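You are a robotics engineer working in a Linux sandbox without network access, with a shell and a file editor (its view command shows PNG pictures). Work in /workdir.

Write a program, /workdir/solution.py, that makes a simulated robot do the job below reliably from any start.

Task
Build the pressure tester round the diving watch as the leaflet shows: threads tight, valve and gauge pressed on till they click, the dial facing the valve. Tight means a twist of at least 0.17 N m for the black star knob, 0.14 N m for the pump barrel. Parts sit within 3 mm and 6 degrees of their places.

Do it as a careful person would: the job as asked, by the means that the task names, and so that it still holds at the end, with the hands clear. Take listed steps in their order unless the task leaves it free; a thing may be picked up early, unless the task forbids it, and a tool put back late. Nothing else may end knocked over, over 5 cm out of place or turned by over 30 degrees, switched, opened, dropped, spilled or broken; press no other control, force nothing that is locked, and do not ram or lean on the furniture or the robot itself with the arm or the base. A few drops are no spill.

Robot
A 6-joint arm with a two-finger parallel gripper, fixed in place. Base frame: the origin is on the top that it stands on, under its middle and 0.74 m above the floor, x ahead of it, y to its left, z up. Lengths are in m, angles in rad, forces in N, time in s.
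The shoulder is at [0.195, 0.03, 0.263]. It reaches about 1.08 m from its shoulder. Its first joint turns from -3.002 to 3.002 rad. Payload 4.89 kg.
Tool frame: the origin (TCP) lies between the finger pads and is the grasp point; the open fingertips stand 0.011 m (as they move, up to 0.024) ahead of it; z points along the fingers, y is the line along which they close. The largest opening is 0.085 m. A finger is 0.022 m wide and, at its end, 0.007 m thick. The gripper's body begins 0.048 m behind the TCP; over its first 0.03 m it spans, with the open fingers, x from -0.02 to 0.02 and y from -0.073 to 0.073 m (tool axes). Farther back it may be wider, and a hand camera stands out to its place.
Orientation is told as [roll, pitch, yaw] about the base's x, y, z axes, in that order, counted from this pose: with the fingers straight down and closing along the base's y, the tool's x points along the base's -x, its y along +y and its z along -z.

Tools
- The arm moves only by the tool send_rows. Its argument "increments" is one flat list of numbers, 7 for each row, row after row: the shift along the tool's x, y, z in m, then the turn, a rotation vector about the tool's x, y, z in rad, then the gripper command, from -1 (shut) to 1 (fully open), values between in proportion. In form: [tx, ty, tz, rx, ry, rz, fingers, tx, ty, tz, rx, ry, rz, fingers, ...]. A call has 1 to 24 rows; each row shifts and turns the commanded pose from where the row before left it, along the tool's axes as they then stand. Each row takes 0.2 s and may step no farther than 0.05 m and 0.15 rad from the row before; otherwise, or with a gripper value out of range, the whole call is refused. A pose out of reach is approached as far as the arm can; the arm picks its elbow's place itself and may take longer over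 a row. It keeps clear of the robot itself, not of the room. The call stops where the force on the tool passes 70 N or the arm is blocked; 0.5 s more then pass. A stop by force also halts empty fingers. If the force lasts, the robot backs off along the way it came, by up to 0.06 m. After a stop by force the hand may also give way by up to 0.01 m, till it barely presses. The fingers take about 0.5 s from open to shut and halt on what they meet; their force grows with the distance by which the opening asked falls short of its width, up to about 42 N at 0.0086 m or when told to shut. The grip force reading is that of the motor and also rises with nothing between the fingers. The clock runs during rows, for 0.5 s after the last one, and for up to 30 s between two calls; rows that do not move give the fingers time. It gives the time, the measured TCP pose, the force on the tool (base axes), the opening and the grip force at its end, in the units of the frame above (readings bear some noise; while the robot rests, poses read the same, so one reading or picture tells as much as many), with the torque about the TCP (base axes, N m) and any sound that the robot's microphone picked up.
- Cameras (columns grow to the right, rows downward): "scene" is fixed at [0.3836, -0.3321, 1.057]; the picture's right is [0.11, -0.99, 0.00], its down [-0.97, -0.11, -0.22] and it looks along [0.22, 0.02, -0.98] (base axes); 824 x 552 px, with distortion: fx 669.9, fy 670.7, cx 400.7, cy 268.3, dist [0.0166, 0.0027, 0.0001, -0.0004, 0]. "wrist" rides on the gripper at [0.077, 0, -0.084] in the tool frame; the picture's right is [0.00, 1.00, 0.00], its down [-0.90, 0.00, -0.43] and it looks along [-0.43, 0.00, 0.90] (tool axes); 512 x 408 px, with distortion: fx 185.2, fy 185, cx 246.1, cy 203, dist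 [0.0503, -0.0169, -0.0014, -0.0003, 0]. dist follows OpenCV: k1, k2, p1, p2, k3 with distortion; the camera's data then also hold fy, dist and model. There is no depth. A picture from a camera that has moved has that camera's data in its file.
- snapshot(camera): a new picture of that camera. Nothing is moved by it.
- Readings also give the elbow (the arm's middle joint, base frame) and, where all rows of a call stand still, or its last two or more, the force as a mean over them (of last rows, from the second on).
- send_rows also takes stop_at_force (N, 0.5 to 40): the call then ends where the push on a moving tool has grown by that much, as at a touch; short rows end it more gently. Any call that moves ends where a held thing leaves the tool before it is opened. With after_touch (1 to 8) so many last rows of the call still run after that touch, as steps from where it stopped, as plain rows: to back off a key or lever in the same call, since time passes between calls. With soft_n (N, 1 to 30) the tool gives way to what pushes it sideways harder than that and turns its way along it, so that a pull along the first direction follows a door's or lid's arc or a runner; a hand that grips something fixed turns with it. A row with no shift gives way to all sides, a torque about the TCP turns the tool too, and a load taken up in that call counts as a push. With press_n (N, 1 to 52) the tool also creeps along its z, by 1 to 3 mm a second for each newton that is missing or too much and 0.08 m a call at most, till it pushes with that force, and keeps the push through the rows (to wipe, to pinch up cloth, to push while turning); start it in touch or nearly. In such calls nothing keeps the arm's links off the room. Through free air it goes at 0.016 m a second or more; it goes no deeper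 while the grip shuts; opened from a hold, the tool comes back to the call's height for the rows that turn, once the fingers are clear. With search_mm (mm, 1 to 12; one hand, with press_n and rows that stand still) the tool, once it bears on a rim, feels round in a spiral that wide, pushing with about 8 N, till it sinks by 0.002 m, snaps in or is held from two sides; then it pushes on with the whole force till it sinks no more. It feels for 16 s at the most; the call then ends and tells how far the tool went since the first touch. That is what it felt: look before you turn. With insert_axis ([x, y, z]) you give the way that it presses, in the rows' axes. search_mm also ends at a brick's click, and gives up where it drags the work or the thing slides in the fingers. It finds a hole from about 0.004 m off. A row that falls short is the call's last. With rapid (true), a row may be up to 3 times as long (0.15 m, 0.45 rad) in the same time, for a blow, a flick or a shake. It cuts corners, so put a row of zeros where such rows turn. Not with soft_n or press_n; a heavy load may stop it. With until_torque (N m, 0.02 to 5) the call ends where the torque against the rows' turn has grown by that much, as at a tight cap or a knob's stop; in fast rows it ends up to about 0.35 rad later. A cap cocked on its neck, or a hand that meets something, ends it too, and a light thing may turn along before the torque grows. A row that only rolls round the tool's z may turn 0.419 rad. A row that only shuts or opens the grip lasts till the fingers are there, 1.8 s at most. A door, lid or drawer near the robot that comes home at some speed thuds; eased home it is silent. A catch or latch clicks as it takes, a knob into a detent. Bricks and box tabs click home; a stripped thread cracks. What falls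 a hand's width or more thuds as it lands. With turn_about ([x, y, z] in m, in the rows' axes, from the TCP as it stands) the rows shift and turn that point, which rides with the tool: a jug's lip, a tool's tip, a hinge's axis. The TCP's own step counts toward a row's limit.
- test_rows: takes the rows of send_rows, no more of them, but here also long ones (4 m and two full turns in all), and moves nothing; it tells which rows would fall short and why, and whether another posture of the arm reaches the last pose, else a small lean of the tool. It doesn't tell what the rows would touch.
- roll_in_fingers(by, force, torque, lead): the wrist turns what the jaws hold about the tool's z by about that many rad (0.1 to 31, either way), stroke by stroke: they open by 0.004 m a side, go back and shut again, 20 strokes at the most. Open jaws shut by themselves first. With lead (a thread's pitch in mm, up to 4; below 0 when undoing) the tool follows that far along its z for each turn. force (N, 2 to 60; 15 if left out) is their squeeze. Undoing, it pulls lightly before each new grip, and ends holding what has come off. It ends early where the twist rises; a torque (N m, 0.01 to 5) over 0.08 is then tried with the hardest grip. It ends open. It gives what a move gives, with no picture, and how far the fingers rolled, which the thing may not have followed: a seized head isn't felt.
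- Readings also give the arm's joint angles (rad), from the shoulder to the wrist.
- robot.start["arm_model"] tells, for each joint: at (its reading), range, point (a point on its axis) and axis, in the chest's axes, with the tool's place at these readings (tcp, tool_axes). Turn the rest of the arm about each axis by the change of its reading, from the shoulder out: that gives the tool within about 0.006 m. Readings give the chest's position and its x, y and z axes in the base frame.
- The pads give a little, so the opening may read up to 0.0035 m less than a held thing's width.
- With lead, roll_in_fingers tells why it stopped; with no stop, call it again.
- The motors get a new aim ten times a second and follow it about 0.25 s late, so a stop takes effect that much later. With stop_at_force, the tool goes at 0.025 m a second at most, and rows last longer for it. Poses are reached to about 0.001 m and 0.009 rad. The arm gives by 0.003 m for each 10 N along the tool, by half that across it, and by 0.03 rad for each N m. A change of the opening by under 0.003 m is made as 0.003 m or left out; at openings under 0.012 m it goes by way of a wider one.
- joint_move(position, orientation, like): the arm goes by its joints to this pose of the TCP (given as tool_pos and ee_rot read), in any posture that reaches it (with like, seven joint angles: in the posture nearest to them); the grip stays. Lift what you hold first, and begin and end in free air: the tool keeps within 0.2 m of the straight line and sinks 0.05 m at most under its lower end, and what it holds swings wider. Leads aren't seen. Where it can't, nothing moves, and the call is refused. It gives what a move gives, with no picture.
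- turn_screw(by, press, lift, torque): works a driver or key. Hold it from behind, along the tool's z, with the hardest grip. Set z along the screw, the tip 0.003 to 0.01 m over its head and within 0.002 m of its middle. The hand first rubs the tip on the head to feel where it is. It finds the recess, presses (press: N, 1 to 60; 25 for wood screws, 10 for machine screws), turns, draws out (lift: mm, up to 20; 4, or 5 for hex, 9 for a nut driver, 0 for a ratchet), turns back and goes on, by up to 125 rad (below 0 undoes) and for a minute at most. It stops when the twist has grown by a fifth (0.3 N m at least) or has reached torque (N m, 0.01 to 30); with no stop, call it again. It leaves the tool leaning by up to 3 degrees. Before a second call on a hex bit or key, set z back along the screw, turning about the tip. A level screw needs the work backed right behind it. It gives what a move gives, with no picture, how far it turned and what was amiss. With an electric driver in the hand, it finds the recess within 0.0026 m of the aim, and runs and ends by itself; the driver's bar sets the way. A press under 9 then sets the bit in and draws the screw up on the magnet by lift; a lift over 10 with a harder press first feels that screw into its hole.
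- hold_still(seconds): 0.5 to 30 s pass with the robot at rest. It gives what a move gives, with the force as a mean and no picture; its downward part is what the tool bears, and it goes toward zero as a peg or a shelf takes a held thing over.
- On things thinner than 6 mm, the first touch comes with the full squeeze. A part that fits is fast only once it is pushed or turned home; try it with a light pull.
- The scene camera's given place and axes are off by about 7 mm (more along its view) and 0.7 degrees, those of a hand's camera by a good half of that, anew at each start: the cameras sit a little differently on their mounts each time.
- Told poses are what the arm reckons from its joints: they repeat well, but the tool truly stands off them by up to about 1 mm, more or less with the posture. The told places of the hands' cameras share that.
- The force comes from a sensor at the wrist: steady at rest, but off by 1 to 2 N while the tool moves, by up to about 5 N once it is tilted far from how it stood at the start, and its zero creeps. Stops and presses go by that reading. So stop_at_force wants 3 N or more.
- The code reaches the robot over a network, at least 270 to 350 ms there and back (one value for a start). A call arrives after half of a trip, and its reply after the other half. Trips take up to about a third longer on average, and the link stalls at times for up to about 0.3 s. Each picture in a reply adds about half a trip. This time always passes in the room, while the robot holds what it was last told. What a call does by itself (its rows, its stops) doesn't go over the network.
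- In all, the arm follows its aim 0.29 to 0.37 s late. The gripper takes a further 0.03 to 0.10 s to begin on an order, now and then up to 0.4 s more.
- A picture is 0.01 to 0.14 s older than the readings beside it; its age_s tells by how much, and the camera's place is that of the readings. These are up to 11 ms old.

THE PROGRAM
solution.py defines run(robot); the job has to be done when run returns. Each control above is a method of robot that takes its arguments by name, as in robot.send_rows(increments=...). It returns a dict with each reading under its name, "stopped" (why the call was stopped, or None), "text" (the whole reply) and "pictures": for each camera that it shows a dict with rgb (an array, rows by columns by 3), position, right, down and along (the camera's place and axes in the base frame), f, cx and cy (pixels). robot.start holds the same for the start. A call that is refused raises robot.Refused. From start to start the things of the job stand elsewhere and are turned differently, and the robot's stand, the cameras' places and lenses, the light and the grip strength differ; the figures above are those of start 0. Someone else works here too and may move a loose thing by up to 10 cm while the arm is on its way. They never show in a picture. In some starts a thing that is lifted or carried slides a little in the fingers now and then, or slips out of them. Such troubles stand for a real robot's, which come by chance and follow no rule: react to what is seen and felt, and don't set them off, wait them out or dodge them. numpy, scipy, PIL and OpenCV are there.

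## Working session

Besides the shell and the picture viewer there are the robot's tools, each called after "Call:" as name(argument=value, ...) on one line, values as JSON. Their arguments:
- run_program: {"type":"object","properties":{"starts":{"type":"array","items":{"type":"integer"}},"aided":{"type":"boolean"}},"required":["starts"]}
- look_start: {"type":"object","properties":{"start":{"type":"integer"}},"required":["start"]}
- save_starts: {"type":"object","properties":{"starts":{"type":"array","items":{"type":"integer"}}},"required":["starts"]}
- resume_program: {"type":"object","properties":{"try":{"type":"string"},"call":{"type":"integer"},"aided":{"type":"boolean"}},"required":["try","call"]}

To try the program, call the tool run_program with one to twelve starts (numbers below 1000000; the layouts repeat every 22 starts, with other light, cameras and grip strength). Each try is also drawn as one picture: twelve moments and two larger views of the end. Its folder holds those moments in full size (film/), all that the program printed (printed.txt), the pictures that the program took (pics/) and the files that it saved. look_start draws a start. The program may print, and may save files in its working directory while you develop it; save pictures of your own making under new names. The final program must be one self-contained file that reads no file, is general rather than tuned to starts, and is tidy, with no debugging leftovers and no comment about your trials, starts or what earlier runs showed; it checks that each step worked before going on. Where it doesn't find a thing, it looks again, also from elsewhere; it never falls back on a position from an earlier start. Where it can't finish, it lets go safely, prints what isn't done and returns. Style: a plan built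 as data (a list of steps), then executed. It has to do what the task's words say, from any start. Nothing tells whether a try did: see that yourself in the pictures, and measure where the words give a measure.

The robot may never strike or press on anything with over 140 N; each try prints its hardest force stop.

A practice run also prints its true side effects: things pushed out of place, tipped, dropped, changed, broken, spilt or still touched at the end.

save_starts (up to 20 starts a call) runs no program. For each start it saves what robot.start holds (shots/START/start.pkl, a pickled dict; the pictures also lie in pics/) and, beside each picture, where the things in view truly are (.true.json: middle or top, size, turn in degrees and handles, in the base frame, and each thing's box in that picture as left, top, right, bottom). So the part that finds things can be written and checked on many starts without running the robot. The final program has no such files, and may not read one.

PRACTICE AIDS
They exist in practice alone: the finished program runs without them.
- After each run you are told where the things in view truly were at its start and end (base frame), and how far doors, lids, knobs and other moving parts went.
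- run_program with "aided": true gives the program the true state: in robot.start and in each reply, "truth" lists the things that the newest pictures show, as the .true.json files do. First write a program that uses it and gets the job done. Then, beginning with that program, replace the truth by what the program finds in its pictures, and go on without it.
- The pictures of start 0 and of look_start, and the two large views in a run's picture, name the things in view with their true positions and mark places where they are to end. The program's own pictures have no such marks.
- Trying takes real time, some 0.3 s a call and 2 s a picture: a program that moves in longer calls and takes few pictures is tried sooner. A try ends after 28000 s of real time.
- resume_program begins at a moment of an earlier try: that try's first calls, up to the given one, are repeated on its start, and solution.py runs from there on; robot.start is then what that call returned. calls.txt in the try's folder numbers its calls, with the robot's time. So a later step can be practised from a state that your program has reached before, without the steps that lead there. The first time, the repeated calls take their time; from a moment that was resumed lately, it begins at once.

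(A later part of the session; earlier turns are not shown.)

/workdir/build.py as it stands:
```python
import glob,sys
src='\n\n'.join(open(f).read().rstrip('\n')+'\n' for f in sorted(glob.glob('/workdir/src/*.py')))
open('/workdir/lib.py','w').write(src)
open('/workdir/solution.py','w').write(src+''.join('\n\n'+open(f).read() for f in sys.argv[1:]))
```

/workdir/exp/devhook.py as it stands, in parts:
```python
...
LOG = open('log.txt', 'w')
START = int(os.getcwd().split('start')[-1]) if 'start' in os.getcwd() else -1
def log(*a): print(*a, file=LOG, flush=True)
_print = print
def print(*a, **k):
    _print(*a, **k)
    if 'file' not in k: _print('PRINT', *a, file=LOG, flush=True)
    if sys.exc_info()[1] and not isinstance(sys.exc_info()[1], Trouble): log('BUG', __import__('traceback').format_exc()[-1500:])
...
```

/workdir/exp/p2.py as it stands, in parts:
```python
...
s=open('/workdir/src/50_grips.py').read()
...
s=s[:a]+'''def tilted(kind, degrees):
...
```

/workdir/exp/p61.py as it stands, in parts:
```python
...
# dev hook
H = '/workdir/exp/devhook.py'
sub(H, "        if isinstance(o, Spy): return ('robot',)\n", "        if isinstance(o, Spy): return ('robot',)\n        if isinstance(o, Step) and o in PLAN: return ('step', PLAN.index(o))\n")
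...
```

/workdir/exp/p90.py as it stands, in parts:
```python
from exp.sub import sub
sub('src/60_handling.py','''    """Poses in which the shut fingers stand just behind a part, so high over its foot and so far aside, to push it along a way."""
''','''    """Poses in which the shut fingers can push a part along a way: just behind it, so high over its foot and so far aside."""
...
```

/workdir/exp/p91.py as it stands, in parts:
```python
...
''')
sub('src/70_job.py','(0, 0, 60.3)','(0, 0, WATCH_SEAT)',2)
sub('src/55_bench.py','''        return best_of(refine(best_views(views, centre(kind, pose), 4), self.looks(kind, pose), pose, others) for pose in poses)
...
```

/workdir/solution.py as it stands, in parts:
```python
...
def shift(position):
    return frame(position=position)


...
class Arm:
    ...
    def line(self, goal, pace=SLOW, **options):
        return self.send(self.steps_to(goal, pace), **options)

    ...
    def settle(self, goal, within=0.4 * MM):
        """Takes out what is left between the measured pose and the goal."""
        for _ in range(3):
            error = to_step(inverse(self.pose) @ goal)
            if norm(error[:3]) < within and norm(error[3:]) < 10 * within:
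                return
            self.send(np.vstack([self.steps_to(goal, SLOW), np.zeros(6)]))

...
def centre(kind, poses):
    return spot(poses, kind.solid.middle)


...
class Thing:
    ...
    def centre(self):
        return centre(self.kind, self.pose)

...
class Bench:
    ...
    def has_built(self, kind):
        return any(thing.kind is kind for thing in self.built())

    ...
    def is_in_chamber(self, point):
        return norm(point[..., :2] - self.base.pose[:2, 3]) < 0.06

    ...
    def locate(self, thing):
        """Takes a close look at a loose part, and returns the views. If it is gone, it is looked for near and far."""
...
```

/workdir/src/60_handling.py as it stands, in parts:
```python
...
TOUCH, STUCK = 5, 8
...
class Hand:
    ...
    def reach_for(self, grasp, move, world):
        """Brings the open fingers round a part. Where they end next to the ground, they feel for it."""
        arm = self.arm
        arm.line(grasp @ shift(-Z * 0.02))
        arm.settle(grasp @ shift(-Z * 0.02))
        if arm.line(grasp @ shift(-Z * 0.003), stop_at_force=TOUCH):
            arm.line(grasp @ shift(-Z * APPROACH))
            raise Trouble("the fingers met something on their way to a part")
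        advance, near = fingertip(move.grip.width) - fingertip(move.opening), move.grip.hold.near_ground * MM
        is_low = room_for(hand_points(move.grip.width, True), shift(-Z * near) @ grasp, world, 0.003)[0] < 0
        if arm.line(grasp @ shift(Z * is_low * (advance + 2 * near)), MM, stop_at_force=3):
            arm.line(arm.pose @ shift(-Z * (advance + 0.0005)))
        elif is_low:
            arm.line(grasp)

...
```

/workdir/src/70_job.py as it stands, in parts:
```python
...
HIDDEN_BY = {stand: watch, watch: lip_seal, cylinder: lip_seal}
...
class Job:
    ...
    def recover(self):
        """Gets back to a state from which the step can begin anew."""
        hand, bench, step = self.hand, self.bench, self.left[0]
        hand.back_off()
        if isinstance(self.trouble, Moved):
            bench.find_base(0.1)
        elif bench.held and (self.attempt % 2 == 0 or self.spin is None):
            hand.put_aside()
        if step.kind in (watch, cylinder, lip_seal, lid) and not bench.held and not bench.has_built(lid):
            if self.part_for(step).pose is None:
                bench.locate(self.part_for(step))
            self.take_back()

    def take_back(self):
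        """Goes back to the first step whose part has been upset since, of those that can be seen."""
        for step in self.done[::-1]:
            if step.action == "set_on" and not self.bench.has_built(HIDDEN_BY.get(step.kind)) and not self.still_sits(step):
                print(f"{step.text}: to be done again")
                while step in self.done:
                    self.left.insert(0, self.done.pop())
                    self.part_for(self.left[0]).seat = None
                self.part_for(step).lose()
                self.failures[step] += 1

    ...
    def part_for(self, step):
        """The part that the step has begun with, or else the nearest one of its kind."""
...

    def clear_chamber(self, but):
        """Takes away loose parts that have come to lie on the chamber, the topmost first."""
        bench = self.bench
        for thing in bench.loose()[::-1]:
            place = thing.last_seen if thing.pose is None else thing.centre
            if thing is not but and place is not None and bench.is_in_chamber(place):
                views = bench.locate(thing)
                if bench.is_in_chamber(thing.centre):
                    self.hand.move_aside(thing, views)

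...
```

```bash
cd /workdir; grep -n "=====\|PRINT\|passe\|BUG\|SHIFTED" runs/055_start337/log.txt | cut -c1-260 | head -30; echo; n=$(grep -n "===== 6" runs/055_start337/log.txt | cut -d: -f1); tail -n +$n runs/055_start337/log.txt | grep -v "^> \| snap " | cut -c1-230 | head -120
```

```text
1:===== 0 find the tester and its parts call 0 t 0.0
48:===== 1 lay the black ring round the boss call 42 t 72.6
96:  SHIFTED black seal ring 10 tilt 2 -> 0 z 0.025
109:===== 2 set the stand into the boss call 82 t 192.4
159:PRINT set the stand into the boss: the watch stand does not go home
208:===== 3 lay the watch on the stand call 140 t 311.6
311:===== 4 set the cylinder on the black ring call 214 t 465.8
356:PRINT set the cylinder on the black ring: the clear cylinder met something on its way down
388:PRINT set the cylinder on the black ring: the clear cylinder does not go in
476:===== 5 check that the watch still lies on the stand call 320 t 704.4
485:===== 6 set the lip seal into the cylinder call 326 t 719.3
563:PRINT set the lip seal into the cylinder: the orange lip seal does not sit right
573:PRINT set the cylinder on the black ring: to be done again
649:445 send 3 {'stop_at_force': 5} t998 [ 559.6 -219.6  128.2] F [-1.8  1.2 11.3] T [0.16, 0.26, 0.01] o 46.8 5.5 stopped in row 2: the force on the tool passed its limit at 81 N (the readings are from after the stop); the commanded pose is now the measured o
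651:PRINT set the cylinder on the black ring: the fingers met something on their way to a part
722:PRINT set the cylinder on the black ring: no grip on the diving watch was found
731:PRINT set the cylinder on the black ring: matmul: Input operand 0 does not have enough dimensions (has 0, gufunc core with signature (n?,k),(k,m?)->(n?,m?) requires 1)
732:BUG ~~~~~~~^^
757:BUG ~~~~~~~^^
782:BUG ~~~~~~~^^
807:BUG ~~~~~~~^^
832:BUG ~~~~~~~^^
857:BUG ~~~~~~~^^
882:BUG ~~~~~~~^^
907:BUG ~~~~~~~^^
932:BUG ~~~~~~~^^
957:BUG ~~~~~~~^^
982:BUG ~~~~~~~^^
1007:BUG ~~~~~~~^^
1032:BUG ~~~~~~~^^

===== 6 set the lip seal into the cylinder call 326 t 719.3
327 send 16  t724 [401.8  81.6  84.9] F [ 0.7 -0.3  0.2] T [0.06, 0.08, 0.05] o 85.2 0.0  
330 send 14  t729 [395.1  97.6  85.1] F [0.8 0.6 0.1] T [-0.08, 0.1, -0.01] o 85.2 0.1  
333 send 18  t735 [408.3  76.4  85.4] F [-0.2 -1.  -0.3] T [0.14, -0.07, -0.02] o 85.2 0.2  
located seal 0.8 [407.5  90.5  14.2] err [-0.5 -0.5  0.2] tilt 0.4 true 0
TAKE lean 7 hold 0 at [ 3.  23.2 32.3] cost 1.59 open 29.3 29.3 tilts [8, 7] to [ 557.7 -220.4  101.2] tilt 0
335 send 1  t738 [408.3  76.5  85.3] F [ 0. -1.  0.] T [0.14, -0.04, 0.0] o 30.0 0.2  
336 send 16  t742 [422.9 111.7  89.3] F [ 0.5 -1.1 -0.2] T [0.16, 0.03, 0.0] o 30.0 0.0  
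338 send 4  t745 [419.9 112.2  59.8] F [ 0.6 -0.6  0.2] T [0.08, 0.06, 0.03] o 30.0 0.0  
339 send 2  t746 [419.3 111.5  59.6] F [ 0.4 -0.1  0.5] T [0.01, 0.01, 0.01] o 30.0 0.1  
340 send 2  t748 [419.3 112.8  60.5] F [ 0.2 -0.9  0. ] T [0.11, 0.03, 0.02] o 30.0 0.1  
341 send 2  t749 [419.3 112.7  60.4] F [ 0.3 -0.7 -0.1] T [0.09, 0.03, 0.0] o 30.0 0.0  
342 send 3 {'stop_at_force': 5} t751 [417.2 112.2  42.2] F [ 0.2 -0.7  0.1] T [0.08, 0.01, 0.01] o 30.0 0.0  
343 send 3 {'stop_at_force': 3} t753 [416.7 113.   40.6] F [ 0.3 -1.1 -0.2] T [0.14, 0.01, -0.01] o 30.0 0.0  
reached [ 0.3  0.2 -0.5] [ 0.3  0.1 -0.1]
344 send 1  t754 [416.6 113.   40.6] F [ 0.3 -0.5  0.2] T [0.07, 0.04, 0.03] o 12.8 30.2  
345 send 4 {'stop_at_force': 8} t756 [416.9 113.2  53. ] F [ 0.3 -1.  -0.6] T [0.13, 0.0, 0.0] o 12.8 30.0  
346 send 4  t758 [416.6 112.9  90.7] F [ 0.4 -0.7 -0.6] T [0.1, 0.06, 0.01] o 12.8 30.1  
in hand [ 0.  -0.2 -0. ] [ 0. -0.  0.] [0.78, 0.81] err [-0.  -0.9  1. ] tilt 0.7 true 0
348 send 24  t764 [612.8 -59.7 330.2] F [ 0.7  0.  -0.3] T [-0.03, 0.06, 0.01] o 12.8 29.6  
349 send 16  t768 [ 579.  -229.3  187.4] F [ 0.2  0.  -0.3] T [-0.01, 0.0, 0.02] o 12.8 30.0  
in hand [ 0.  -0.2 -0. ] [ 0. -0.  0.] [0.69, 0.72] err [-0.1 -0.   0.3] tilt 0.3 true 1
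host seen 0.44 [0.  0.  1.2] [ 0.3  0.1 -0. ] [ 557.7 -219.4] -44.9
351 send 1  t770 [ 580.1 -228.8  187.5] F [ 0.1 -0.6  0. ] T [0.08, 0.0, 0.03] o 12.8 29.9  
352 send 6 {'stop_at_force': 10} t773 [ 579.1 -228.7  145.1] F [ 0.7 -0.4  1.7] T [0.07, 0.09, 0.03] o 9.6 18.8  
in hand [0. 0. 0.] [-0.  0.  0.] [-0.01, 0.25] err [ 3.9 11.7  3.9] tilt 0.4 true 17
host seen 0.46 [0.  0.  0.7] [ 0.2  0.1 -0. ] [ 557.8 -219.5] -44.9
354 send 1  t775 [ 579.7 -228.   145. ] F [ 0.9 -0.5  1. ] T [0.04, 0.11, 0.05] o 9.6 18.7  
355 send 1 {'stop_at_force': 10} t776 [ 580.1 -228.2  142.8] F [ 1.  -0.8  2. ] T [0.06, 0.13, 0.04] o 9.6 19.3  
356 send 2  t777 [ 579.6 -228.2  141.7] F [ 0.2 -0.3  1.5] T [0.06, 0.05, 0.01] o 9.6 19.2  
357 send 2  t779 [ 579.6 -228.3  141.3] F [ 0.4 -0.3  0.2] T [0.05, 0.01, 0.04] o 9.6 18.4  
358 send 2  t780 [ 579.6 -228.3  141.6] F [ 0.4 -0.5  0.8] T [0.08, 0.02, 0.02] o 9.6 18.9  
359 send 11 {'stop_at_force': 5} t782 [ 580.4 -228.7  140.2] F [0.2 0.2 0.7] T [0.0, -0.04, 0.03] o 9.6 18.2 stopped in row 6: the force on the tool chang 
360 send 10 {'stop_at_force': 5} t784 [ 580.4 -228.3  140. ] F [ 0.5 -0.1  0.7] T [0.02, -0.03, 0.02] o 9.6 18.6 stopped in row 4: the force on the tool chang 
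lowered 5 6.0
361 send 3 {'press_n': 10, 'search_mm': 3} t802 [ 582.2 -230.2  137.2] F [-1.7  1.8  9.2] T [0.16, 0.16, -0.03] o 10.0 18.8  {'the tool went since the first touch': [0.0013, -0.0012, -0.0026]}
362 send 1  t803 [ 582.4 -230.2  137.3] F [0.1 0.  4.5] T [0.06, 0.0, 0.03] o 10.0 18.6  
363 send 6 {'stop_at_force': 5} t804 [ 582.5 -230.4  137.3] F [-0.8 -0.1  1. ] T [0.06, -0.08, 0.02] o 10.0 18.4 stopped in row 4: the force on the tool chang 
lowered 5 3.3
FELT [ 2.7 -2.1  3.3]
inserted 3.3 [-1.2  0.4  0.2]
364 send 4  t807 [ 581.7 -229.7  145.2] F [-0.1 -0.5 -0.3] T [0.08, -0.04, -0.01] o 29.6 0.0  
365 send 3  t808 [ 581.6 -229.8  175.2] F [ 0.  -0.7  0. ] T [0.1, -0.04, 0.02] o 29.6 0.1  
366 send 1  t809 [ 581.6 -229.7  175. ] F [ 0.5 -0.6  0. ] T [0.08, 0.03, 0.04] o 29.6 0.0  
367 send 1  t811 [ 581.6 -229.7  175. ] F [ 0.  -0.6 -0.4] T [0.1, -0.04, 0.03] o 85.2 0.1  
368 send 5  t813 [ 561.4 -229.9  187. ] F [ 0.6 -0.2 -0.2] T [0.02, 0.07, 0.02] o 85.2 0.0  
370 send 18  t818 [ 544.4 -230.1  185.3] F [0.4 0.1 0.3] T [-0.04, 0.04, 0.02] o 85.2 0.1  
372 send 14  t823 [ 570.2 -236.7  185.2] F [ 0.1 -1.5 -0.6] T [0.24, 0.01, -0.04] o 85.2 0.1  
374 send 24  t829 [ 572.4 -220.   180. ] F [ 0.2 -1.   0. ] T [0.14, 0.0, -0.02] o 85.2 0.1  
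375 send 14  t833 [ 577.3 -212.   185.4] F [ 0.1 -1.1 -0.1] T [0.16, 0.0, 0.01] o 85.2 0.1  
377 send 14  t837 [ 551.1 -204.6  185.5] F [0.7 0.6 0. ] T [-0.12, 0.07, 0.01] o 85.2 0.0  
379 send 18  t843 [ 551.9 -237.3  185.7] F [-0.1 -0.4  0. ] T [0.03, -0.05, 0.02] o 85.2 0.0  
inspected 0.28 [4.3 5.8] 6.8 err [4.2 4.7 0. ] tilt 6.8 true 23 yaw 38 z 0.113
PRINT set the lip seal into the cylinder: the orange lip seal does not sit right
381 send 2  t845 [ 551.8 -237.2  205.8] F [ 0.  -0.7 -0.4] T [0.07, -0.05, 0.01] o 85.2 0.0  
382 send 5  t847 [ 561.9 -211.4  185.9] F [ 0.2 -0.3  0.4] T [0.04, 0.0, 0.02] o 85.2 0.1  
384 send 18  t852 [ 549.  -203.5  185.4] F [0.5 0.8 0.3] T [-0.09, 0.04, 0.0] o 85.2 0.1  
386 send 14  t857 [ 573.4 -209.9  184. ] F [ 0.5 -0.5 -0.1] T [0.08, 0.05, 0.01] o 85.2 0.0  
inspected 0.38 [6.9 0.9] 7.0 err [-6.2 -4.1  0.9] tilt 7.0 true 0 yaw 8 z 0.067
PRINT set the cylinder on the black ring: to be done again
388 send 5  t859 [ 554.6 -222.7  177. ] F [ 0.7 -0.5 -0.3] T [0.05, 0.07, 0.04] o 85.2 0.0  
390 send 18  t865 [ 558.8 -222.3  176.8] F [ 0.7 -0.5 -0.4] T [0.06, 0.07, 0.02] o 85.2 0.0  
392 send 15  t869 [ 539.8 -251.1  170.8] F [ 0.2 -0.3  0.4] T [-0.01, 0.01, 0.03] o 85.2 0.1  
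inspected 0.32 [ 0.7 -0.1] 4.1 err [-0.4  0.2 -0.4] tilt 4.1 true 0 yaw -179 z 0.067
394 send 10  t873 [ 575.9 -188.6  115.5] F [ 0.4 -0.4  0.2] T [0.05, 0.05, 0.02] o 85.2 0.1  
396 send 23  t879 [ 557.7 -163.5  182.5] F [ 0.5  0.4 -0.2] T [-0.08, 0.05, 0.06] o 85.2 0.0  
398 send 14  t883 [ 614.  -219.1  183. ] F [ 0.  -1.3 -0.6] T [0.17, 0.03, -0.03] o 85.2 0.0  
inspected 0.47 [ 0.2 -0. ] 1.4 err [-0.4 -0.3 -0.4] tilt 1.4 true 0 yaw -162 z 0.044
400 send 3  t886 [ 571.  -224.4  183.6] F [ 0.6 -1.2 -0.6] T [0.2, 0.09, -0.03] o 85.2 0.1  
402 send 18  t891 [ 562.2 -232.6  183.7] F [ 0.3 -0.2  0.1] T [0.01, 0.03, 0.04] o 85.2 0.0  
404 send 18  t896 [ 549.  -236.3  183.9] F [ 0.5 -0.2  0.1] T [0.01, 0.04, 0.04] o 85.2 0.0  
located seal 0.76 [ 552.1 -229.3  112.5] err [ 0.1 -0.3 -0.5] tilt 23.1 true 23
TAKE lean 0 hold 0 at [ 0.  23.2 26.8] cost 0.14 open 29.3 29.3 tilts [23, 0] to [587.4 -15.2  -0. ] tilt 0
406 send 1  t900 [ 549.  -236.2  183.9] F [ 0.4 -0.3  0.3] T [0.02, 0.04, 0.04] o 29.6 0.1  
407 send 11  t903 [ 544.8 -209.2  183.1] F [ 0.5 -0.5  0.1] T [0.06, 0.04, 0.04] o 29.6 0.1  
409 send 4  t906 [ 538.9 -219.3  157. ] F [ 0.5 -0.5  0.2] T [0.06, 0.07, 0.01] o 29.6 0.1  
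410 send 2  t907 [ 538.9 -219.5  156.1] F [ 0.5 -0.2  0.1] T [0.01, 0.05, 0.03] o 29.6 0.1  
411 send 2  t908 [ 538.7 -217.9  156. ] F [ 0.2 -0.4  0. ] T [0.04, 0.04, 0.03] o 29.6 0.1  
412 send 2  t910 [ 538.6 -219.7  156. ] F [ 0.4 -0.3  0. ] T [0.04, 0.06, 0.04] o 29.6 0.0  
413 send 3 {'stop_at_force': 5} t911 [ 535.7 -224.5  141.2] F [ 0.2 -0.4  0.3] T [0.1, 0.0, 0.03] o 29.6 0.0  
414 send 4 {'stop_at_force': 3} t913 [ 534.5 -225.8  137.4] F [ 1.  -0.6  0.3] T [0.1, 0.08, 0.01] o 29.6 0.1  
reached [-0.2  0.2  0.4] [ 0.1  0.2 -0.3]
415 send 1  t915 [ 534.7 -225.6  137.7] F [ 1.  -0.3  0.9] T [0.01, 0.08, 0.02] o 13.2 26.3  
416 send 4 {'stop_at_force': 8} t916 [ 535.2 -226.1  149.7] F [ 0.5 -0.4 -0.3] T [0.06, 0.06, 0.03] o 13.2 25.8  
417 send 4  t918 [ 534.7 -225.7  187.7] F [ 0.5 -0.1 -0.1] T [0.03, 0.05, 0.04] o 12.8 26.5  
in hand [-0.6 -0.2 -0. ] [ 0.9 -0.4 -0.7] [0.64, 0.76] err [ 0.3  0.1 -0.5] tilt 22.4 true 22
419 send 24  t925 [588.3 -22.7 112. ] F [ 0.4 -0.6  0. ] T [0.09, 0.04, 0.04] o 12.8 26.0  
420 send 7  t927 [588.    9.2  55.6] F [ 0.  -0.5  0.2] T [0.07, 0.0, 0.05] o 12.8 26.3  
in hand [-0.5 -0.2  0. ] [ 0.9 -0.4 -0.7] [0.75, 0.77] err [-0.1 -1.1  0. ] tilt 0.1 true 0
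422 send 4  t930 [587.1   8.3  31.3] F [ 0.1  0.1 -0.4] T [-0.03, -0.01, 0.06] o 12.8 26.3  
423 send 2  t931 [587.    8.7  30. ] F [ 0.4 -0.4 -0.3] T [0.05, 0.05, 0.04] o 12.8 26.3  
424 send 2  t932 [587.6   9.2  30.9] F [ 0.1 -0.3 -0.3] T [0.03, -0.01, 0.04] o 12.8 26.1  
425 send 2  t934 [587.6   9.1  30.9] F [ 0.3  0.  -0.3] T [0.0, 0.02, 0.04] o 12.8 26.0  
426 send 10 {'stop_at_force': 3} t936 [587.4   9.1  26.5] F [ 0.6 -0.2  0.2] T [0.01, 0.06, 0.02] o 12.8 25.7 stopped in row 7: the force on the tool chang 
427 send 3  t938 [587.5   9.1  34.9] F [ 0.  -0.5 -0.4] T [0.05, -0.03, 0.01] o 28.8 0.0  
428 send 2  t939 [587.2   8.5  65.1] F [ 0.4 -0.1 -0.3] T [0.01, 0.03, 0.02] o 28.8 0.1  
429 send 1  t940 [587.1   8.6  64.9] F [ 0.5  0.3 -0.3] T [-0.06, 0.03, 0.02] o 28.8 0.0  
430 send 1  t942 [587.4   8.4  65. ] F [-0.1 -0.1 -0.2] T [-0.01, -0.03, 0.03] o 84.8 0.1  
431 send 13  t946 [ 574.  -191.9  122.7] F [-0.1  0.   0.4] T [0.02, -0.05, 0.07] o 84.8 0.2  
433 send 24  t965 [ 578.1 -184.7  201.6] F [ 0.5 -0.7  0.2] T [0.1, 0.06, 0.02] o 84.8 0.0  
434 send 3  t966 [ 569.6 -198.9  156.7] F [ 0.1 -0.4  0.1] T [0.05, -0.01, 0.03] o 84.8 0.0  
436 send 16  t971 [ 534.8 -208.   156.8] F [0.6 0.4 0.2] T [-0.06, 0.06, 0.01] o 84.8 0.1  
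located watch 0.61 [ 556.6 -222.2   66.1] err [-0.4 -0.2 -0.9] tilt 1.1 true 0
TAKE lean 0 hold 0 at [ 0.   3.  26.4] cost 1.24 open 47.0 56.0 tilts [1, 0] to [475.4  19.    8. ] tilt 0
438 send 1  t984 [ 534.8 -208.   156.9] F [0.1 0.5 0. ] T [-0.1, -0.01, 0.02] o 46.8 0.1  
439 send 18  t989 [ 558.7 -218.7  135.8] F [ 0.3 -0.4  0.1] T [0.05, 0.02, 0.04] o 46.8 0.0  
441 send 4  t992 [ 559.8 -219.8  127.6] F [-7.8  6.6 54. ] T [0.2, 0.74, 0.03] o 48.0 18.6  
442 send 2  t994 [ 559.4 -219.6  127.5] F [-5.9  3.  63.7] T [0.27, 0.92, 0.23] o 48.0 19.4  
443 send 2  t996 [ 558.  -218.5  126.2] F [-7.4  4.4 66.4] T [-0.13, 0.51, 0.0] o 53.6 23.9  
444 send 2  t997 [ 559.1 -219.4  126.3] F [-3.7  0.2 65.6] T [-0.2, 0.44, 0.06] o 53.2 24.2  
445 send 3 {'stop_at_force': 5} t998 [ 559.6 -219.6  128.2] F [-1.8  1.2 11.3] T [0.16, 0.26, 0.01] o 46.8 5.5 stopped in row 2: the force on the tool passed its limit at 81 N (the readings are from after the stop); the commanded 
446 send 2  t1000 [ 557.9 -219.   135.9] F [ 0.3  0.  -0.3] T [-0.02, 0.03, -0.01] o 48.4 0.1 stopped in row 2: the held thing left the too 
PRINT set the cylinder on the black ring: the fingers met something on their way to a part
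447 send 4  t1002 [ 558.  -219.1  185.7] F [ 0.3 -0.4 -0.1] T [0.04, 0.03, 0.01] o 48.4 0.0  
448 send 1  t1003 [ 558.  -219.1  185.7] F [ 0.3 -0.4 -0.5] T [0.05, 0.04, 0.02] o 48.4 0.1  
449 send 1  t1004 [ 558.  -219.1  185.6] F [ 0.4 -0.3 -0.1] T [0.02, 0.05, 0.02] o 85.2 0.1  
450 send 4  t1006 [ 554.4 -219.2  170.6] F [ 0.4 -0.3  0.1] T [0.04, 0.04, 0.04] o 85.2 0.1  
452 send 19  t1012 [ 496.  -223.7  158.9] F [0.8 0.4 0.1] T [-0.08, 0.09, -0.01] o 85.2 0.1  
454 send 15  t1016 [ 552.4 -279.2  159.3] F [-0.4 -0.9  0.1] T [0.1, -0.07, -0.02] o 85.2 0.1  
456 send 24  t1023 [ 586.9 -244.1  179.2] F [-0.2 -1.6  0. ] T [0.23, -0.05, -0.05] o 85.2 0.1  
```

```bash
cd /workdir; show(){ grep -v "^> \| snap " runs/$1/log.txt | grep -B$3 "PRINT.*$2" | cut -c1-175; echo ======; }; show 055_start338 "is stuck" 9; show 055_start338 "valve on: the part slipped" 5;  show 055_start333 "valve on: the part slipped" 5; grep -h "TAKE" runs/055_start333/log.txt | tail -7| cut -c1-150; show 055_start337 "does not go home" 12; show 055_start337 "met something on its way down" 7;  show 055_start337 "does not go in" 12
```

```text
185 send 9 {'stop_at_force': 3} t385 [411.8  98.2  29. ] F [0.7 0.1 1.3] T [0.07, 0.1, -0.01] o 56.3 0.0 stopped in row 8: the force on the tool chang 
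186 send 1  t386 [410.4  98.4  31.8] F [ 0.  -0.2  0.5] T [0.05, 0.03, 0.0] o 56.3 0.0  
reached [-0.3 -0.2 -0.9] [-0.1  0.2 -0. ]
187 send 1  t389 [410.8  98.9  32.6] F [ 0.4 -1.  -0.6] T [0.13, 0.1, 0.0] o 36.7 24.5  
188 send 4 {'stop_at_force': 8} t390 [411.   99.1  32.6] F [1.1 0.  0.6] T [0.08, 0.14, -0.01] o 36.7 24.3 stopped in row 1: the force on the tool chang 
189 send 1  t392 [411.   98.5  32.7] F [-2.3  1.4  7.1] T [-0.03, 0.06, -0.04] o 36.7 24.3  
190 send 1  t394 [409.2  98.7  35.2] F [ 0.6 -0.4  0.3] T [0.1, 0.11, -0.01] o 36.7 24.1  
191 send 4  t395 [409.1  98.7  42.8] F [ 0.5 -0.3  0.7] T [0.07, 0.09, -0.01] o 56.3 0.2  
192 send 3  t397 [409.1  98.4  73. ] F [ 0.6 -0.5  0.3] T [0.1, 0.1, 0.0] o 56.3 0.0  
PRINT lay the watch on the stand: the diving watch is stuck
======
928 send 1  t1826 [ 636.4 -396.8   36.9] F [0.1 0.  0.2] T [0.04, -0.03, -0.1] o 14.1 40.1  
929 send 4 {'stop_at_force': 8} t1827 [ 636.2 -396.9   48.7] F [-0.1 -0.1 -0.5] T [0.01, -0.01, -0.09] o 14.1 40.0  
930 send 4  t1829 [ 636.4 -397.1   87.1] F [ 0.1  0.2 -0.3] T [-0.01, 0.0, -0.09] o 14.1 39.7  
in hand [ 0.3 -0.1  0.1] [-0.2 -3.6 -0.3] [0.44, 0.61] err [-0.1 -1.6  0.5] tilt 87.5 true 87
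932 send 24  t1835 [ 727.6 -172.7  259.8] F [ 0.1 -0.6  0.1] T [0.1, 0.0, -0.04] o 3.5 0.0 stopped in row 22: the held thing left the to {'heard': 'thud'}
PRINT press the valve on: the part slipped out of the fingers
--
989 send 4 {'stop_at_force': 3} t1962 [ 493.5 -155.2   28.7] F [ 0.1 -0.1 -0.2] T [0.02, 0.0, -0.08] o 29.9 0.0  
reached [0.2 0.3 0.5] [ 0.1 -0.3 -0.1]
990 send 1  t1963 [ 493.5 -155.1   28.7] F [-0.4 -0.1  0. ] T [0.02, -0.07, -0.07] o 14.1 39.5  
991 send 3 {'stop_at_force': 8} t1965 [ 493.4 -155.    40.8] F [-0.3  0.3 -0.2] T [-0.04, -0.04, -0.06] o 14.1 39.6  
992 send 4  t1967 [ 493.4 -155.    78.7] F [-0.4 -0.1 -0.2] T [0.01, -0.05, -0.08] o 4.0 0.1 stopped in row 4: the held thing left the too 
PRINT press the valve on: the part slipped out of the fingers
======
772 send 3 {'stop_at_force': 8} t1592 [ 417.  -910.5   43.8] F [-1.7 -2.5 -2.8] T [0.18, -0.12, 0.08] o 13.9 38.9  
773 send 4  t1594 [ 416.9 -910.4   81. ] F [-1.6 -2.  -2.7] T [0.14, -0.12, 0.08] o 13.9 39.3  
in hand [-0.2  0.1  0.1] [ 0.4 -1.3  0.7] [0.5, 0.59] err [ 0.1 -0.3  1.3] tilt 86.3 true 87
775 send 24  t1601 [ 402.6 -633.9  177.7] F [ 1.3  0.3 -1.8] T [0.1, 0.14, 0.11] o 13.9 38.8  
776 send 24  t1606 [ 386.4 -401.8  186.3] F [ 2.2  2.3 -3. ] T [0.25, 0.05, 0.27] o 4.3 0.0 stopped in row 23: the held thing left the to {'heard': 'thud'}
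PRINT press the valve on: the part slipped out of the fingers
--
834 send 3 {'stop_at_force': 3} t1718 [ 392.8 -319.5   44.8] F [-0.3  0.  -1.8] T [0.02, -0.03, 0.04] o 29.5 0.0  
reached [-0.4 -0.1 -0.1] [0.2 0.1 0.2]
835 send 1  t1719 [ 392.7 -319.5   44.7] F [-0.4 -0.1 -1.7] T [0.02, -0.05, 0.05] o 13.9 34.3  
836 send 3 {'stop_at_force': 8} t1721 [ 392.9 -319.5   56.6] F [-0.5  0.  -2.1] T [0.03, -0.08, 0.01] o 13.9 34.7  
837 send 4  t1723 [ 392.9 -319.5   95. ] F [-0.7 -0.2 -1.9] T [0.04, -0.1, 0.04] o 5.3 0.1 stopped in row 4: the held thing left the too 
PRINT press the valve on: the part slipped out of the fingers
======
TAKE lean 0 hold 0 at [ 0.   0.  36.8] cost 0.00 open 29.6 29.6 tilts [1, 0] to [ 217.8 -555.4  131.7] tilt 0
TAKE lean -82 hold 0 at [-19.9   0.   87.5] cost 0.31 open 41.4 41.4 tilts [18, 7] to [ 359.5 -409.2   20.7] tilt 90
TAKE lean 82 hold 0 at [ 0.  16.9 46.1] cost 1.03 open 65.8 65.8 tilts [9, 7] to [ 392.2 -145.     9.5] tilt 90
TAKE lean -45 hold 0 at [ 0.  16.3 51.7] cost 0.80 open 65.8 65.8 tilts [46, 45] to [ 243.5 -556.2  140.8] tilt 0
TAKE lean 60 hold 0 at [17.4  0.  94.9] cost 0.78 open 41.4 41.4 tilts [30, 60] to [ 392.4 -319.3    8. ] tilt 0
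TAKE lean 0 hold 0 at [ 0.   0.  95.4] cost 0.00 open 41.4 41.4 tilts [0, 0] to [ 243.8 -654.3   29.6] tilt 0
TAKE lean 0 hold 0 at [ 0.   0.  98.8] cost 0.00 open 43.8 43.8 tilts [0, 0] to [ 243.6 -654.1   53.7] tilt 0
host seen 0.67 [0.  0.  0.5] [-0.1 -0.  -0. ] [ 557.1 -220.5] -45.2
105 send 1  t242 [ 555.4 -219.8  174.6] F [0.3 0.3 0. ] T [-0.08, 0.02, 0.05] o 35.6 37.8  
106 send 11 {'stop_at_force': 10} t247 [ 555.8 -218.6   90.7] F [ 0.5 -0.2  0.1] T [-0.01, 0.03, 0.06] o 35.6 36.8  
in hand [-0.  0. -0.] [-0.  0.  0.] [0.43, 0.43] err [-1.5 -0.7  0.2] tilt 0.2 true 1
host seen 0.61 [ 0.   0.  -0.1] [ 0.  -0.2  0. ] [ 557.3 -220.1] -45.2
108 send 1  t249 [ 555.8 -218.6   90.7] F [ 0.1  0.1 -0.2] T [-0.05, -0.02, 0.05] o 35.6 36.9  
109 send 1 {'stop_at_force': 10} t250 [ 555.1 -219.1   87. ] F [ 0.1  0.3 -0.2] T [-0.07, -0.03, 0.07] o 35.6 36.8  
110 send 2  t251 [ 555.2 -219.    87.1] F [0.2 0.6 0.2] T [-0.09, 0.0, 0.06] o 35.6 37.1  
111 send 14 {'stop_at_force': 5} t254 [ 554.9 -219.3   81.2] F [-0.5  0.2  0.2] T [-0.14, -0.01, 0.04] o 35.6 37.2 stopped in row 9: the force on the tool chang 
inserted 5.0 [-0.7 -0.4  0. ]
112 send 10 {'stop_at_force': 8} t256 [ 554.6 -219.5   81. ] F [ 0.1 -0.1 -0.4] T [-0.02, 0.09, 0.04] o 35.6 37.7 stopped in row 5: the force on the tool chang 
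lowered 8 4.8
PRINT set the stand into the boss: the watch stand does not go home
======
host seen 0.6 [0.  0.  1.3] [-0.   0.1  0. ] [ 557.8 -220.4] -44.3
238 send 1  t518 [ 558.  -221.4  238.8] F [ 0.5 -0.3 -0.4] T [0.01, 0.05, 0.04] o 59.6 22.2  
239 send 16 {'stop_at_force': 10} t524 [ 558.2 -220.4  115.6] F [ 1.  -1.5  2.7] T [0.05, 0.02, 0.05] o 59.6 21.6  
in hand [ 0. -0.  0.] [ 0. -0.  0.] [-0.07, -0.06] err [-0.4 -0.2 12.4] tilt 0.1 true 0
host seen 0.5 [0.  0.  0.2] [ 0.2  0.2 -0. ] [ 557.7 -219.4] -44.4
241 send 1  t526 [ 558.3 -220.5  115.6] F [ 1.5 -1.2  0.5] T [-0.01, -0.08, 0.06] o 59.6 21.1  
242 send 1 {'stop_at_force': 10} t528 [ 558.5 -220.5  115.6] F [ 0.7 -1.4  1.1] T [-0.01, -0.04, 0.05] o 59.6 22.5 stopped in row 1: the force on the tool chang 
PRINT set the cylinder on the black ring: the clear cylinder met something on its way down
======
250 send 1 {'stop_at_force': 10} t546 [ 558.6 -220.4  115.6] F [-1.6 -1.6 10.3] T [0.08, -0.05, 0.07] o 59.6 21.9  
251 send 2  t547 [ 558.5 -220.5  115.5] F [-0.6 -0.7 12.6] T [0.12, 0.06, -0.07] o 59.6 22.3  
252 send 2  t548 [ 558.3 -220.5  115.5] F [ 1.9 -2.3 12.6] T [-0.01, 0.08, -0.05] o 59.6 21.7  
253 send 2  t550 [ 558.1 -220.4  115.5] F [ 1.6 -2.3 12.2] T [0.06, 0.07, 0.11] o 59.6 22.3  
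254 send 16 {'stop_at_force': 5} t552 [ 557.7 -220.4  115.2] F [ 1.5 -2.1  0.9] T [0.01, -0.04, 0.04] o 59.6 21.9 stopped in row 5: the force on the tool chang 
255 send 10 {'stop_at_force': 5} t553 [ 557.4 -220.   115.4] F [ 1.8 -2.9  0.9] T [0.0, -0.08, 0.03] o 59.6 21.7 stopped in row 3: the force on the tool chang 
lowered 5 12.0
256 send 3 {'press_n': 10, 'search_mm': 3} t571 [ 556.2 -221.7  115.1] F [11.1  2.1  5.5] T [0.15, -0.56, -0.02] o 59.6 21.8  {'the tool went since the first touch': [-0.0017,
257 send 1  t572 [ 556.2 -221.7  115. ] F [ 8.8  1.4 11.1] T [0.19, -0.44, 0.0] o 59.6 21.6  
258 send 8 {'stop_at_force': 5} t573 [ 556.3 -221.5  114.6] F [ 1.6 -1.7  0. ] T [0.12, 0.02, 0.04] o 59.6 21.9 stopped in row 3: the force on the tool chang 
lowered 5 11.2
FELT [-1.8 -1.5 11.2]
PRINT set the cylinder on the black ring: the clear cylinder does not go in
======
```

```bash
cd /workdir; cat > exp/p92.py <<'E'
from exp.sub import sub
sub('src/70_job.py','''                bench.locate(self.part_for(step))
            self.take_back()
''','''                bench.locate(self.part_for(step))
            if self.attempt % 2 == 0:
                self.clear_chamber()
            self.take_back()

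    def is_hidden(self, thing):
        """Whether the part that belongs over a thing lies there, be it built in or askew."""
        return any(other.kind is HIDDEN_BY.get(thing.kind) and other.pose is not None and other.centre[2] > thing.centre[2]
                   and self.bench.is_in_chamber(other.centre) for other in self.bench.parts)
''')
sub('src/70_job.py','''not self.bench.has_built(HIDDEN_BY.get(step.kind)) and''','''not self.is_hidden(self.part_for(step)) and''')
sub('src/70_job.py','''                    self.part_for(self.left[0]).seat = None
''','''                    if self.left[0].action == "set_on":
                        self.part_for(self.left[0]).seat = None
''')
sub('src/70_job.py','def clear_chamber(self, but):','def clear_chamber(self, but=None):')
sub('src/60_handling.py','''        arm.line(grasp @ shift(-Z * 0.02))
        arm.settle(grasp @ shift(-Z * 0.02))
        if arm.line(grasp @ shift(-Z * 0.003), stop_at_force=TOUCH):
''','''        is_blocked = arm.line(grasp @ shift(-Z * 0.02), stop_at_force=2 * TOUCH)
        if not is_blocked:
            arm.settle(grasp @ shift(-Z * 0.02))
        if is_blocked or arm.line(grasp @ shift(-Z * 0.003), stop_at_force=TOUCH):
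''')
sub('exp/devhook.py','def log(*a): print(*a, file=LOG, flush=True)\n_print = print','_print = print\ndef log(*a): _print(*a, file=LOG, flush=True)')
E
python3 -m exp.p92; awk 'length>130' src/*.py
cat > exp/r337.py <<'E'
RESUME = ('055_start337', 6)
_load = load_job
def load_job(path, robot):
    n, job = _load(path, robot)
    job.left = job.left[:1 + next(i for i, s in enumerate(job.left) if s.kind is valve)]
    return n, job
E
python3 build.py exp/devhook.py exp/r337.py; python3 -c "import ast;ast.parse(open('solution.py').read())"
```

```text
(no output)
```

Call:
resume_program(try="055_start337", call=326, aided=true)

```text
start 337: the program ran to its end; ended at 2155 s after 651 calls; force stops 0; side effects: none; picture: runs/056_start337/film.png
truly, at the start (base frame, m): tester base middle [0.578, -0.243, 0.067], turned -45.0 degrees; black seal ring middle [0.305, -0.082, 0.019], turned -32.0 degrees; watch stand middle [0.615, -0.047, 0.02], turned -147.0 degrees; diving watch middle [0.345, -0.171, 0.012], turned 25.0 degrees; clear cylinder middle [0.49, 0.02, 0.048], turned -32.0 degrees; orange lip seal middle [0.408, 0.091, 0.014], turned 68.0 degrees; chamber lid middle [0.775, -0.281, 0.033], turned -159.0 degrees; pump plunger middle [0.919, -0.27, 0.045], turned 130.0 degrees; black star knob middle [0.664, -0.149, 0.016], turned 9.0 degrees; black star knob middle [0.79, -0.158, 0.008], turned 176.0 degrees; black star knob middle [0.499, -0.32, 0.008], turned -60.0 degrees; pressure gauge middle [0.693, -0.085, 0.01], turned 73.0 degrees; red bleed valve middle [0.634, -0.199, 0.007], turned -126.0 degrees; pump barrel middle [0.563, -0.424, 0.013], turned -180.0 degrees; seal board middle [0.403, -0.031, 0.01],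 turned -32.0 degrees; knob board middle [0.659, -0.151, 0.004], turned -47.0 degrees
truly, at the end (base frame, m): tester base middle [0.575, -0.241, 0.067], turned -45.0 degrees; black seal ring middle [0.556, -0.218, 0.024], turned 40.0 degrees; clear cylinder middle [0.556, -0.218, 0.067], turned -34.0 degrees; chamber lid middle [0.564, -0.21, 0.13], turned -45.0 degrees; pump plunger middle [0.919, -0.27, 0.045], turned 130.0 degrees; black star knob middle [0.511, -0.207, 0.129], turned 139.0 degrees; black star knob middle [0.568, -0.263, 0.129], turned 128.0 degrees; black star knob middle [0.588, -0.186, 0.129], turned 119.0 degrees; pressure gauge middle [0.693, -0.085, 0.01], turned 73.0 degrees; red bleed valve middle [0.538, -0.237, 0.136], turned 87.0 degrees; pump barrel middle [0.563, -0.424, 0.013], turned -180.0 degrees; knob board middle [0.659, -0.151, 0.004], turned -47.0 degrees; pump board middle [0.784, -0.353, 0.022], turned -45.0 degrees; seal board middle [0.403, -0.031, 0.01], turned -32.0 degrees; pressure tester leaflet middle [0.821, 0.0, 0.133], turned -45.0 degrees
press the valve on: no grip on the red bleed valve was found
press the valve on: no grip on the red bleed valve was found
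```

```bash
cd /workdir; f=runs/056_start337/log.txt; grep "=====\|PRINT\|passe\|BUG" $f | cut -c1-140 | tail -22; n=$(grep -n "===== 20" $f | cut -d: -f1); tail -n +$n $f | grep -v "^> \| snap " | cut -c1-170 | grep -n "located\|looked\|PRINT\|SHIFT\|TAKE\|stop_at_force': 8\|stop_at_force': 3\|pushed\|inspected" | head -50
```

```text
===== 6 set the lip seal into the cylinder call 326 t 719.7
===== 7 lower the lid over the rods call 369 t 803.3
===== 8 run knob 1 down its rod call 412 t 897.6
===== 9 run knob 2 down its rod call 472 t 1046.9
===== 10 run knob 3 down its rod call 532 t 1185.3
===== 11 turn knob 3 till it bears call 589 t 1316.5
===== 12 turn knob 2 till it bears call 622 t 1391.4
===== 13 tighten knob 1 call 643 t 1438.4
===== 14 tighten knob 3 call 710 t 1546.0
===== 15 tighten knob 2 call 725 t 1569.1
===== 16 tighten knob 1 call 754 t 1612.2
===== 17 check that knob 1 is down call 774 t 1642.7
===== 18 check that knob 2 is down call 782 t 1656.7
===== 19 check that knob 3 is down call 788 t 1669.2
===== 20 check that the lid is level call 794 t 1682.2
===== 21 press the valve on call 800 t 1694.8
PRINT press the valve on: no grip on the red bleed valve was found
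PRINT press the valve on: no grip on the red bleed valve was found
===== END 2150.5
5:inspected 0.64 [ 0.9 -0.3] 0.4 err [-0.7 -1.2 -0.3] tilt 0.4 true 0 yaw 0 z 0.13
12:located valve 0.7 [ 634.6 -199.1    6.8] err [-0.4 -0.1 -0.2] tilt 84.4 true 87
16:812 send 21 {'stop_at_force': 3} t1764 [ 619.  -171.    29.2] F [ 0.1 -0.3  0. ] T [0.03, -0.02, 0.07] o 0.0 27.4  
17:  SHIFTED red bleed valve 15 tilt 87 -> 90 z 0.007
18:813 send 20 {'stop_at_force': 8} t1767 [ 635.7 -187.9   29.9] F [ 0.3 -0.4 -0.3] T [0.05, 0.0, 0.03] o 0.0 27.0 stopped in row 9: the force on the tool chang 
21:PRINT press the valve on: no grip on the red bleed valve was found
32:looked round valve 0.68 err [-0.6 -1.2  0.2] tilt 82.3 true 90 [(array([ 644., -211.,    7.]), 90)]
38:located valve 0.67 [ 643.5 -211.7    6.5] err [-0.5 -0.7 -0.5] tilt 85.5 true 90
45:846 send 21 {'stop_at_force': 3} t1872 [ 632.4 -180.9   29.7] F [ 0.3 -0.3  0.2] T [0.06, -0.01, 0.05] o 0.0 30.5  
46:  SHIFTED red bleed valve 47 tilt 90 -> 87 z 0.007
47:847 send 15 {'stop_at_force': 8} t1876 [ 673.1 -222.6   29.4] F [-0.4  0.   0. ] T [-0.01, -0.09, 0.1] o 0.0 30.5  
50:PRINT press the valve on: no grip on the red bleed valve was found
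61:looked round valve 0.61 err [-0.4 -0.6  0.5] tilt 80.8 true 87 [(array([ 677., -245.,    7.]), 87)]
66:located valve 0.63 [ 676.7 -245.6    6.8] err [-0.3 -0.6 -0.2] tilt 84.7 true 87
67:TAKE lean 180 hold 2 at [-22.1  -6.   12.2] cost 3.80 open 40.5 40.5 tilts [5, 0] to [587.4 -27.4   6.6] tilt 90
73:879 send 4 {'stop_at_force': 3} t1964 [ 682.7 -242.4   28. ] F [-0.2 -0.2  0.5] T [0.02, -0.09, 0.06] o 40.4 0.0  
76:881 send 4 {'stop_at_force': 8} t1968 [ 682.6 -242.2   40.3] F [-0.4  0.2 -0.1] T [-0.06, -0.11, 0.07] o 25.2 33.2  
86:891 send 10 {'stop_at_force': 3} t1987 [593.2 -15.   28.8] F [-0.3  0.1  0.9] T [-0.05, -0.09, 0.07] o 25.2 33.1 stopped in row 8: the force on the tool chang 
95:located valve 0.78 [586.6 -16.5   6.6] err [-0.4 -0.5 -0.4] tilt 87.1 true 87
96:TAKE lean 60 hold 0 at [22.1  0.  25.1] cost 1.32 open 29.6 29.6 tilts [27, 60] to [557.5 -56.5  -0. ] tilt 0
103:910 send 3 {'stop_at_force': 3} t2024 [587.3  -4.8  29. ] F [0.3 1.  0.7] T [-0.09, -0.01, 0.09] o 29.6 0.1  
106:912 send 4 {'stop_at_force': 8} t2028 [587.3  -4.6  41. ] F [0.2 0.8 0.2] T [-0.11, -0.02, 0.1] o 13.6 28.5  
116:922 send 9 {'stop_at_force': 3} t2048 [577.3 -66.9  23.5] F [-0.5 -2.7  1.3] T [0.2, -0.18, -0.26] o 13.6 27.7 stopped in row 9: the force on the tool chang 
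126:located valve 0.7 [557.4 -56.2  12.4] err [-0.6 -0.2 -0.6] tilt 0.1 true 0
127:TAKE lean 0 hold 0 at [ 0.   0.  36.8] cost 0.00 open 29.6 29.6 tilts [0, 0] to [ 537.7 -237.3  131.7] tilt 0
136:944 send 4 {'stop_at_force': 3} t2099 [557.5 -55.2  36.5] F [0.6 0.3 0.4] T [-0.07, 0.04, 0.09] o 29.6 0.0  
139:946 send 4 {'stop_at_force': 8} t2102 [557.8 -55.7  48.5] F [ 0.1 -0.3 -0.1] T [0.02, -0.02, 0.05] o 14.0 27.8  
158:pushed 12 [ 538.2 -237.3  166.4] [-0.8  0.2  7.8] 0
160:pushed 20 [ 538.4 -237.4  165. ] [-0.9 -0.2 11.8] 0
162:pushed 28 [ 538.3 -237.4  160.1] [-0.7 -1.2 12.5] 1
172:inspected 0.68 [ 0.9 -0.9] 1.2 err [-0.6 -0.4  0.1] tilt 1.1 true 1 yaw 132 z 0.136
```

```bash
cd /workdir; python3 build.py; cp -r src src_v12; cp solution.py final_v12.py; python3 -c "import ast;ast.parse(open('solution.py').read())"; grep -c "RESUME\|pickle\|truth\|open(" solution.py; wc -l solution.py; for d in runs/054_start330 runs/054_start339 runs/055_start333 runs/055_start338 runs/056_start337; do stat -c '%w | %y %n' $d $d/film.png; done
```

```text
0
2604 solution.py
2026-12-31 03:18:36.498758784 +0000 | 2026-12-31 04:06:52.646880939 +0000 runs/054_start330
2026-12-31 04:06:52.298880924 +0000 | 1970-01-01 00:00:00.000000000 +0000 runs/054_start330/film.png
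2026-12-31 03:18:46.362759200 +0000 | 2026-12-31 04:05:06.894876478 +0000 runs/054_start339
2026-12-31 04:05:06.050876443 +0000 | 1970-01-01 00:00:00.000000000 +0000 runs/054_start339/film.png
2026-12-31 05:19:15.839064127 +0000 | 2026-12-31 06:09:05.423190223 +0000 runs/055_start333
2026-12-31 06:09:05.323190219 +0000 | 1970-01-01 00:00:00.000000000 +0000 runs/055_start333/film.png
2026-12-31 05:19:16.599064159 +0000 | 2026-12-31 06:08:23.911188472 +0000 runs/055_start338
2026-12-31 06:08:23.803188468 +0000 | 1970-01-01 00:00:00.000000000 +0000 runs/055_start338/film.png
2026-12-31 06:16:13.995208299 +0000 | 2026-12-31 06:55:12.615306939 +0000 runs/056_start337
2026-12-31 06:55:12.567306937 +0000 | 1970-01-01 00:00:00.000000000 +0000 runs/056_start337/film.png
```

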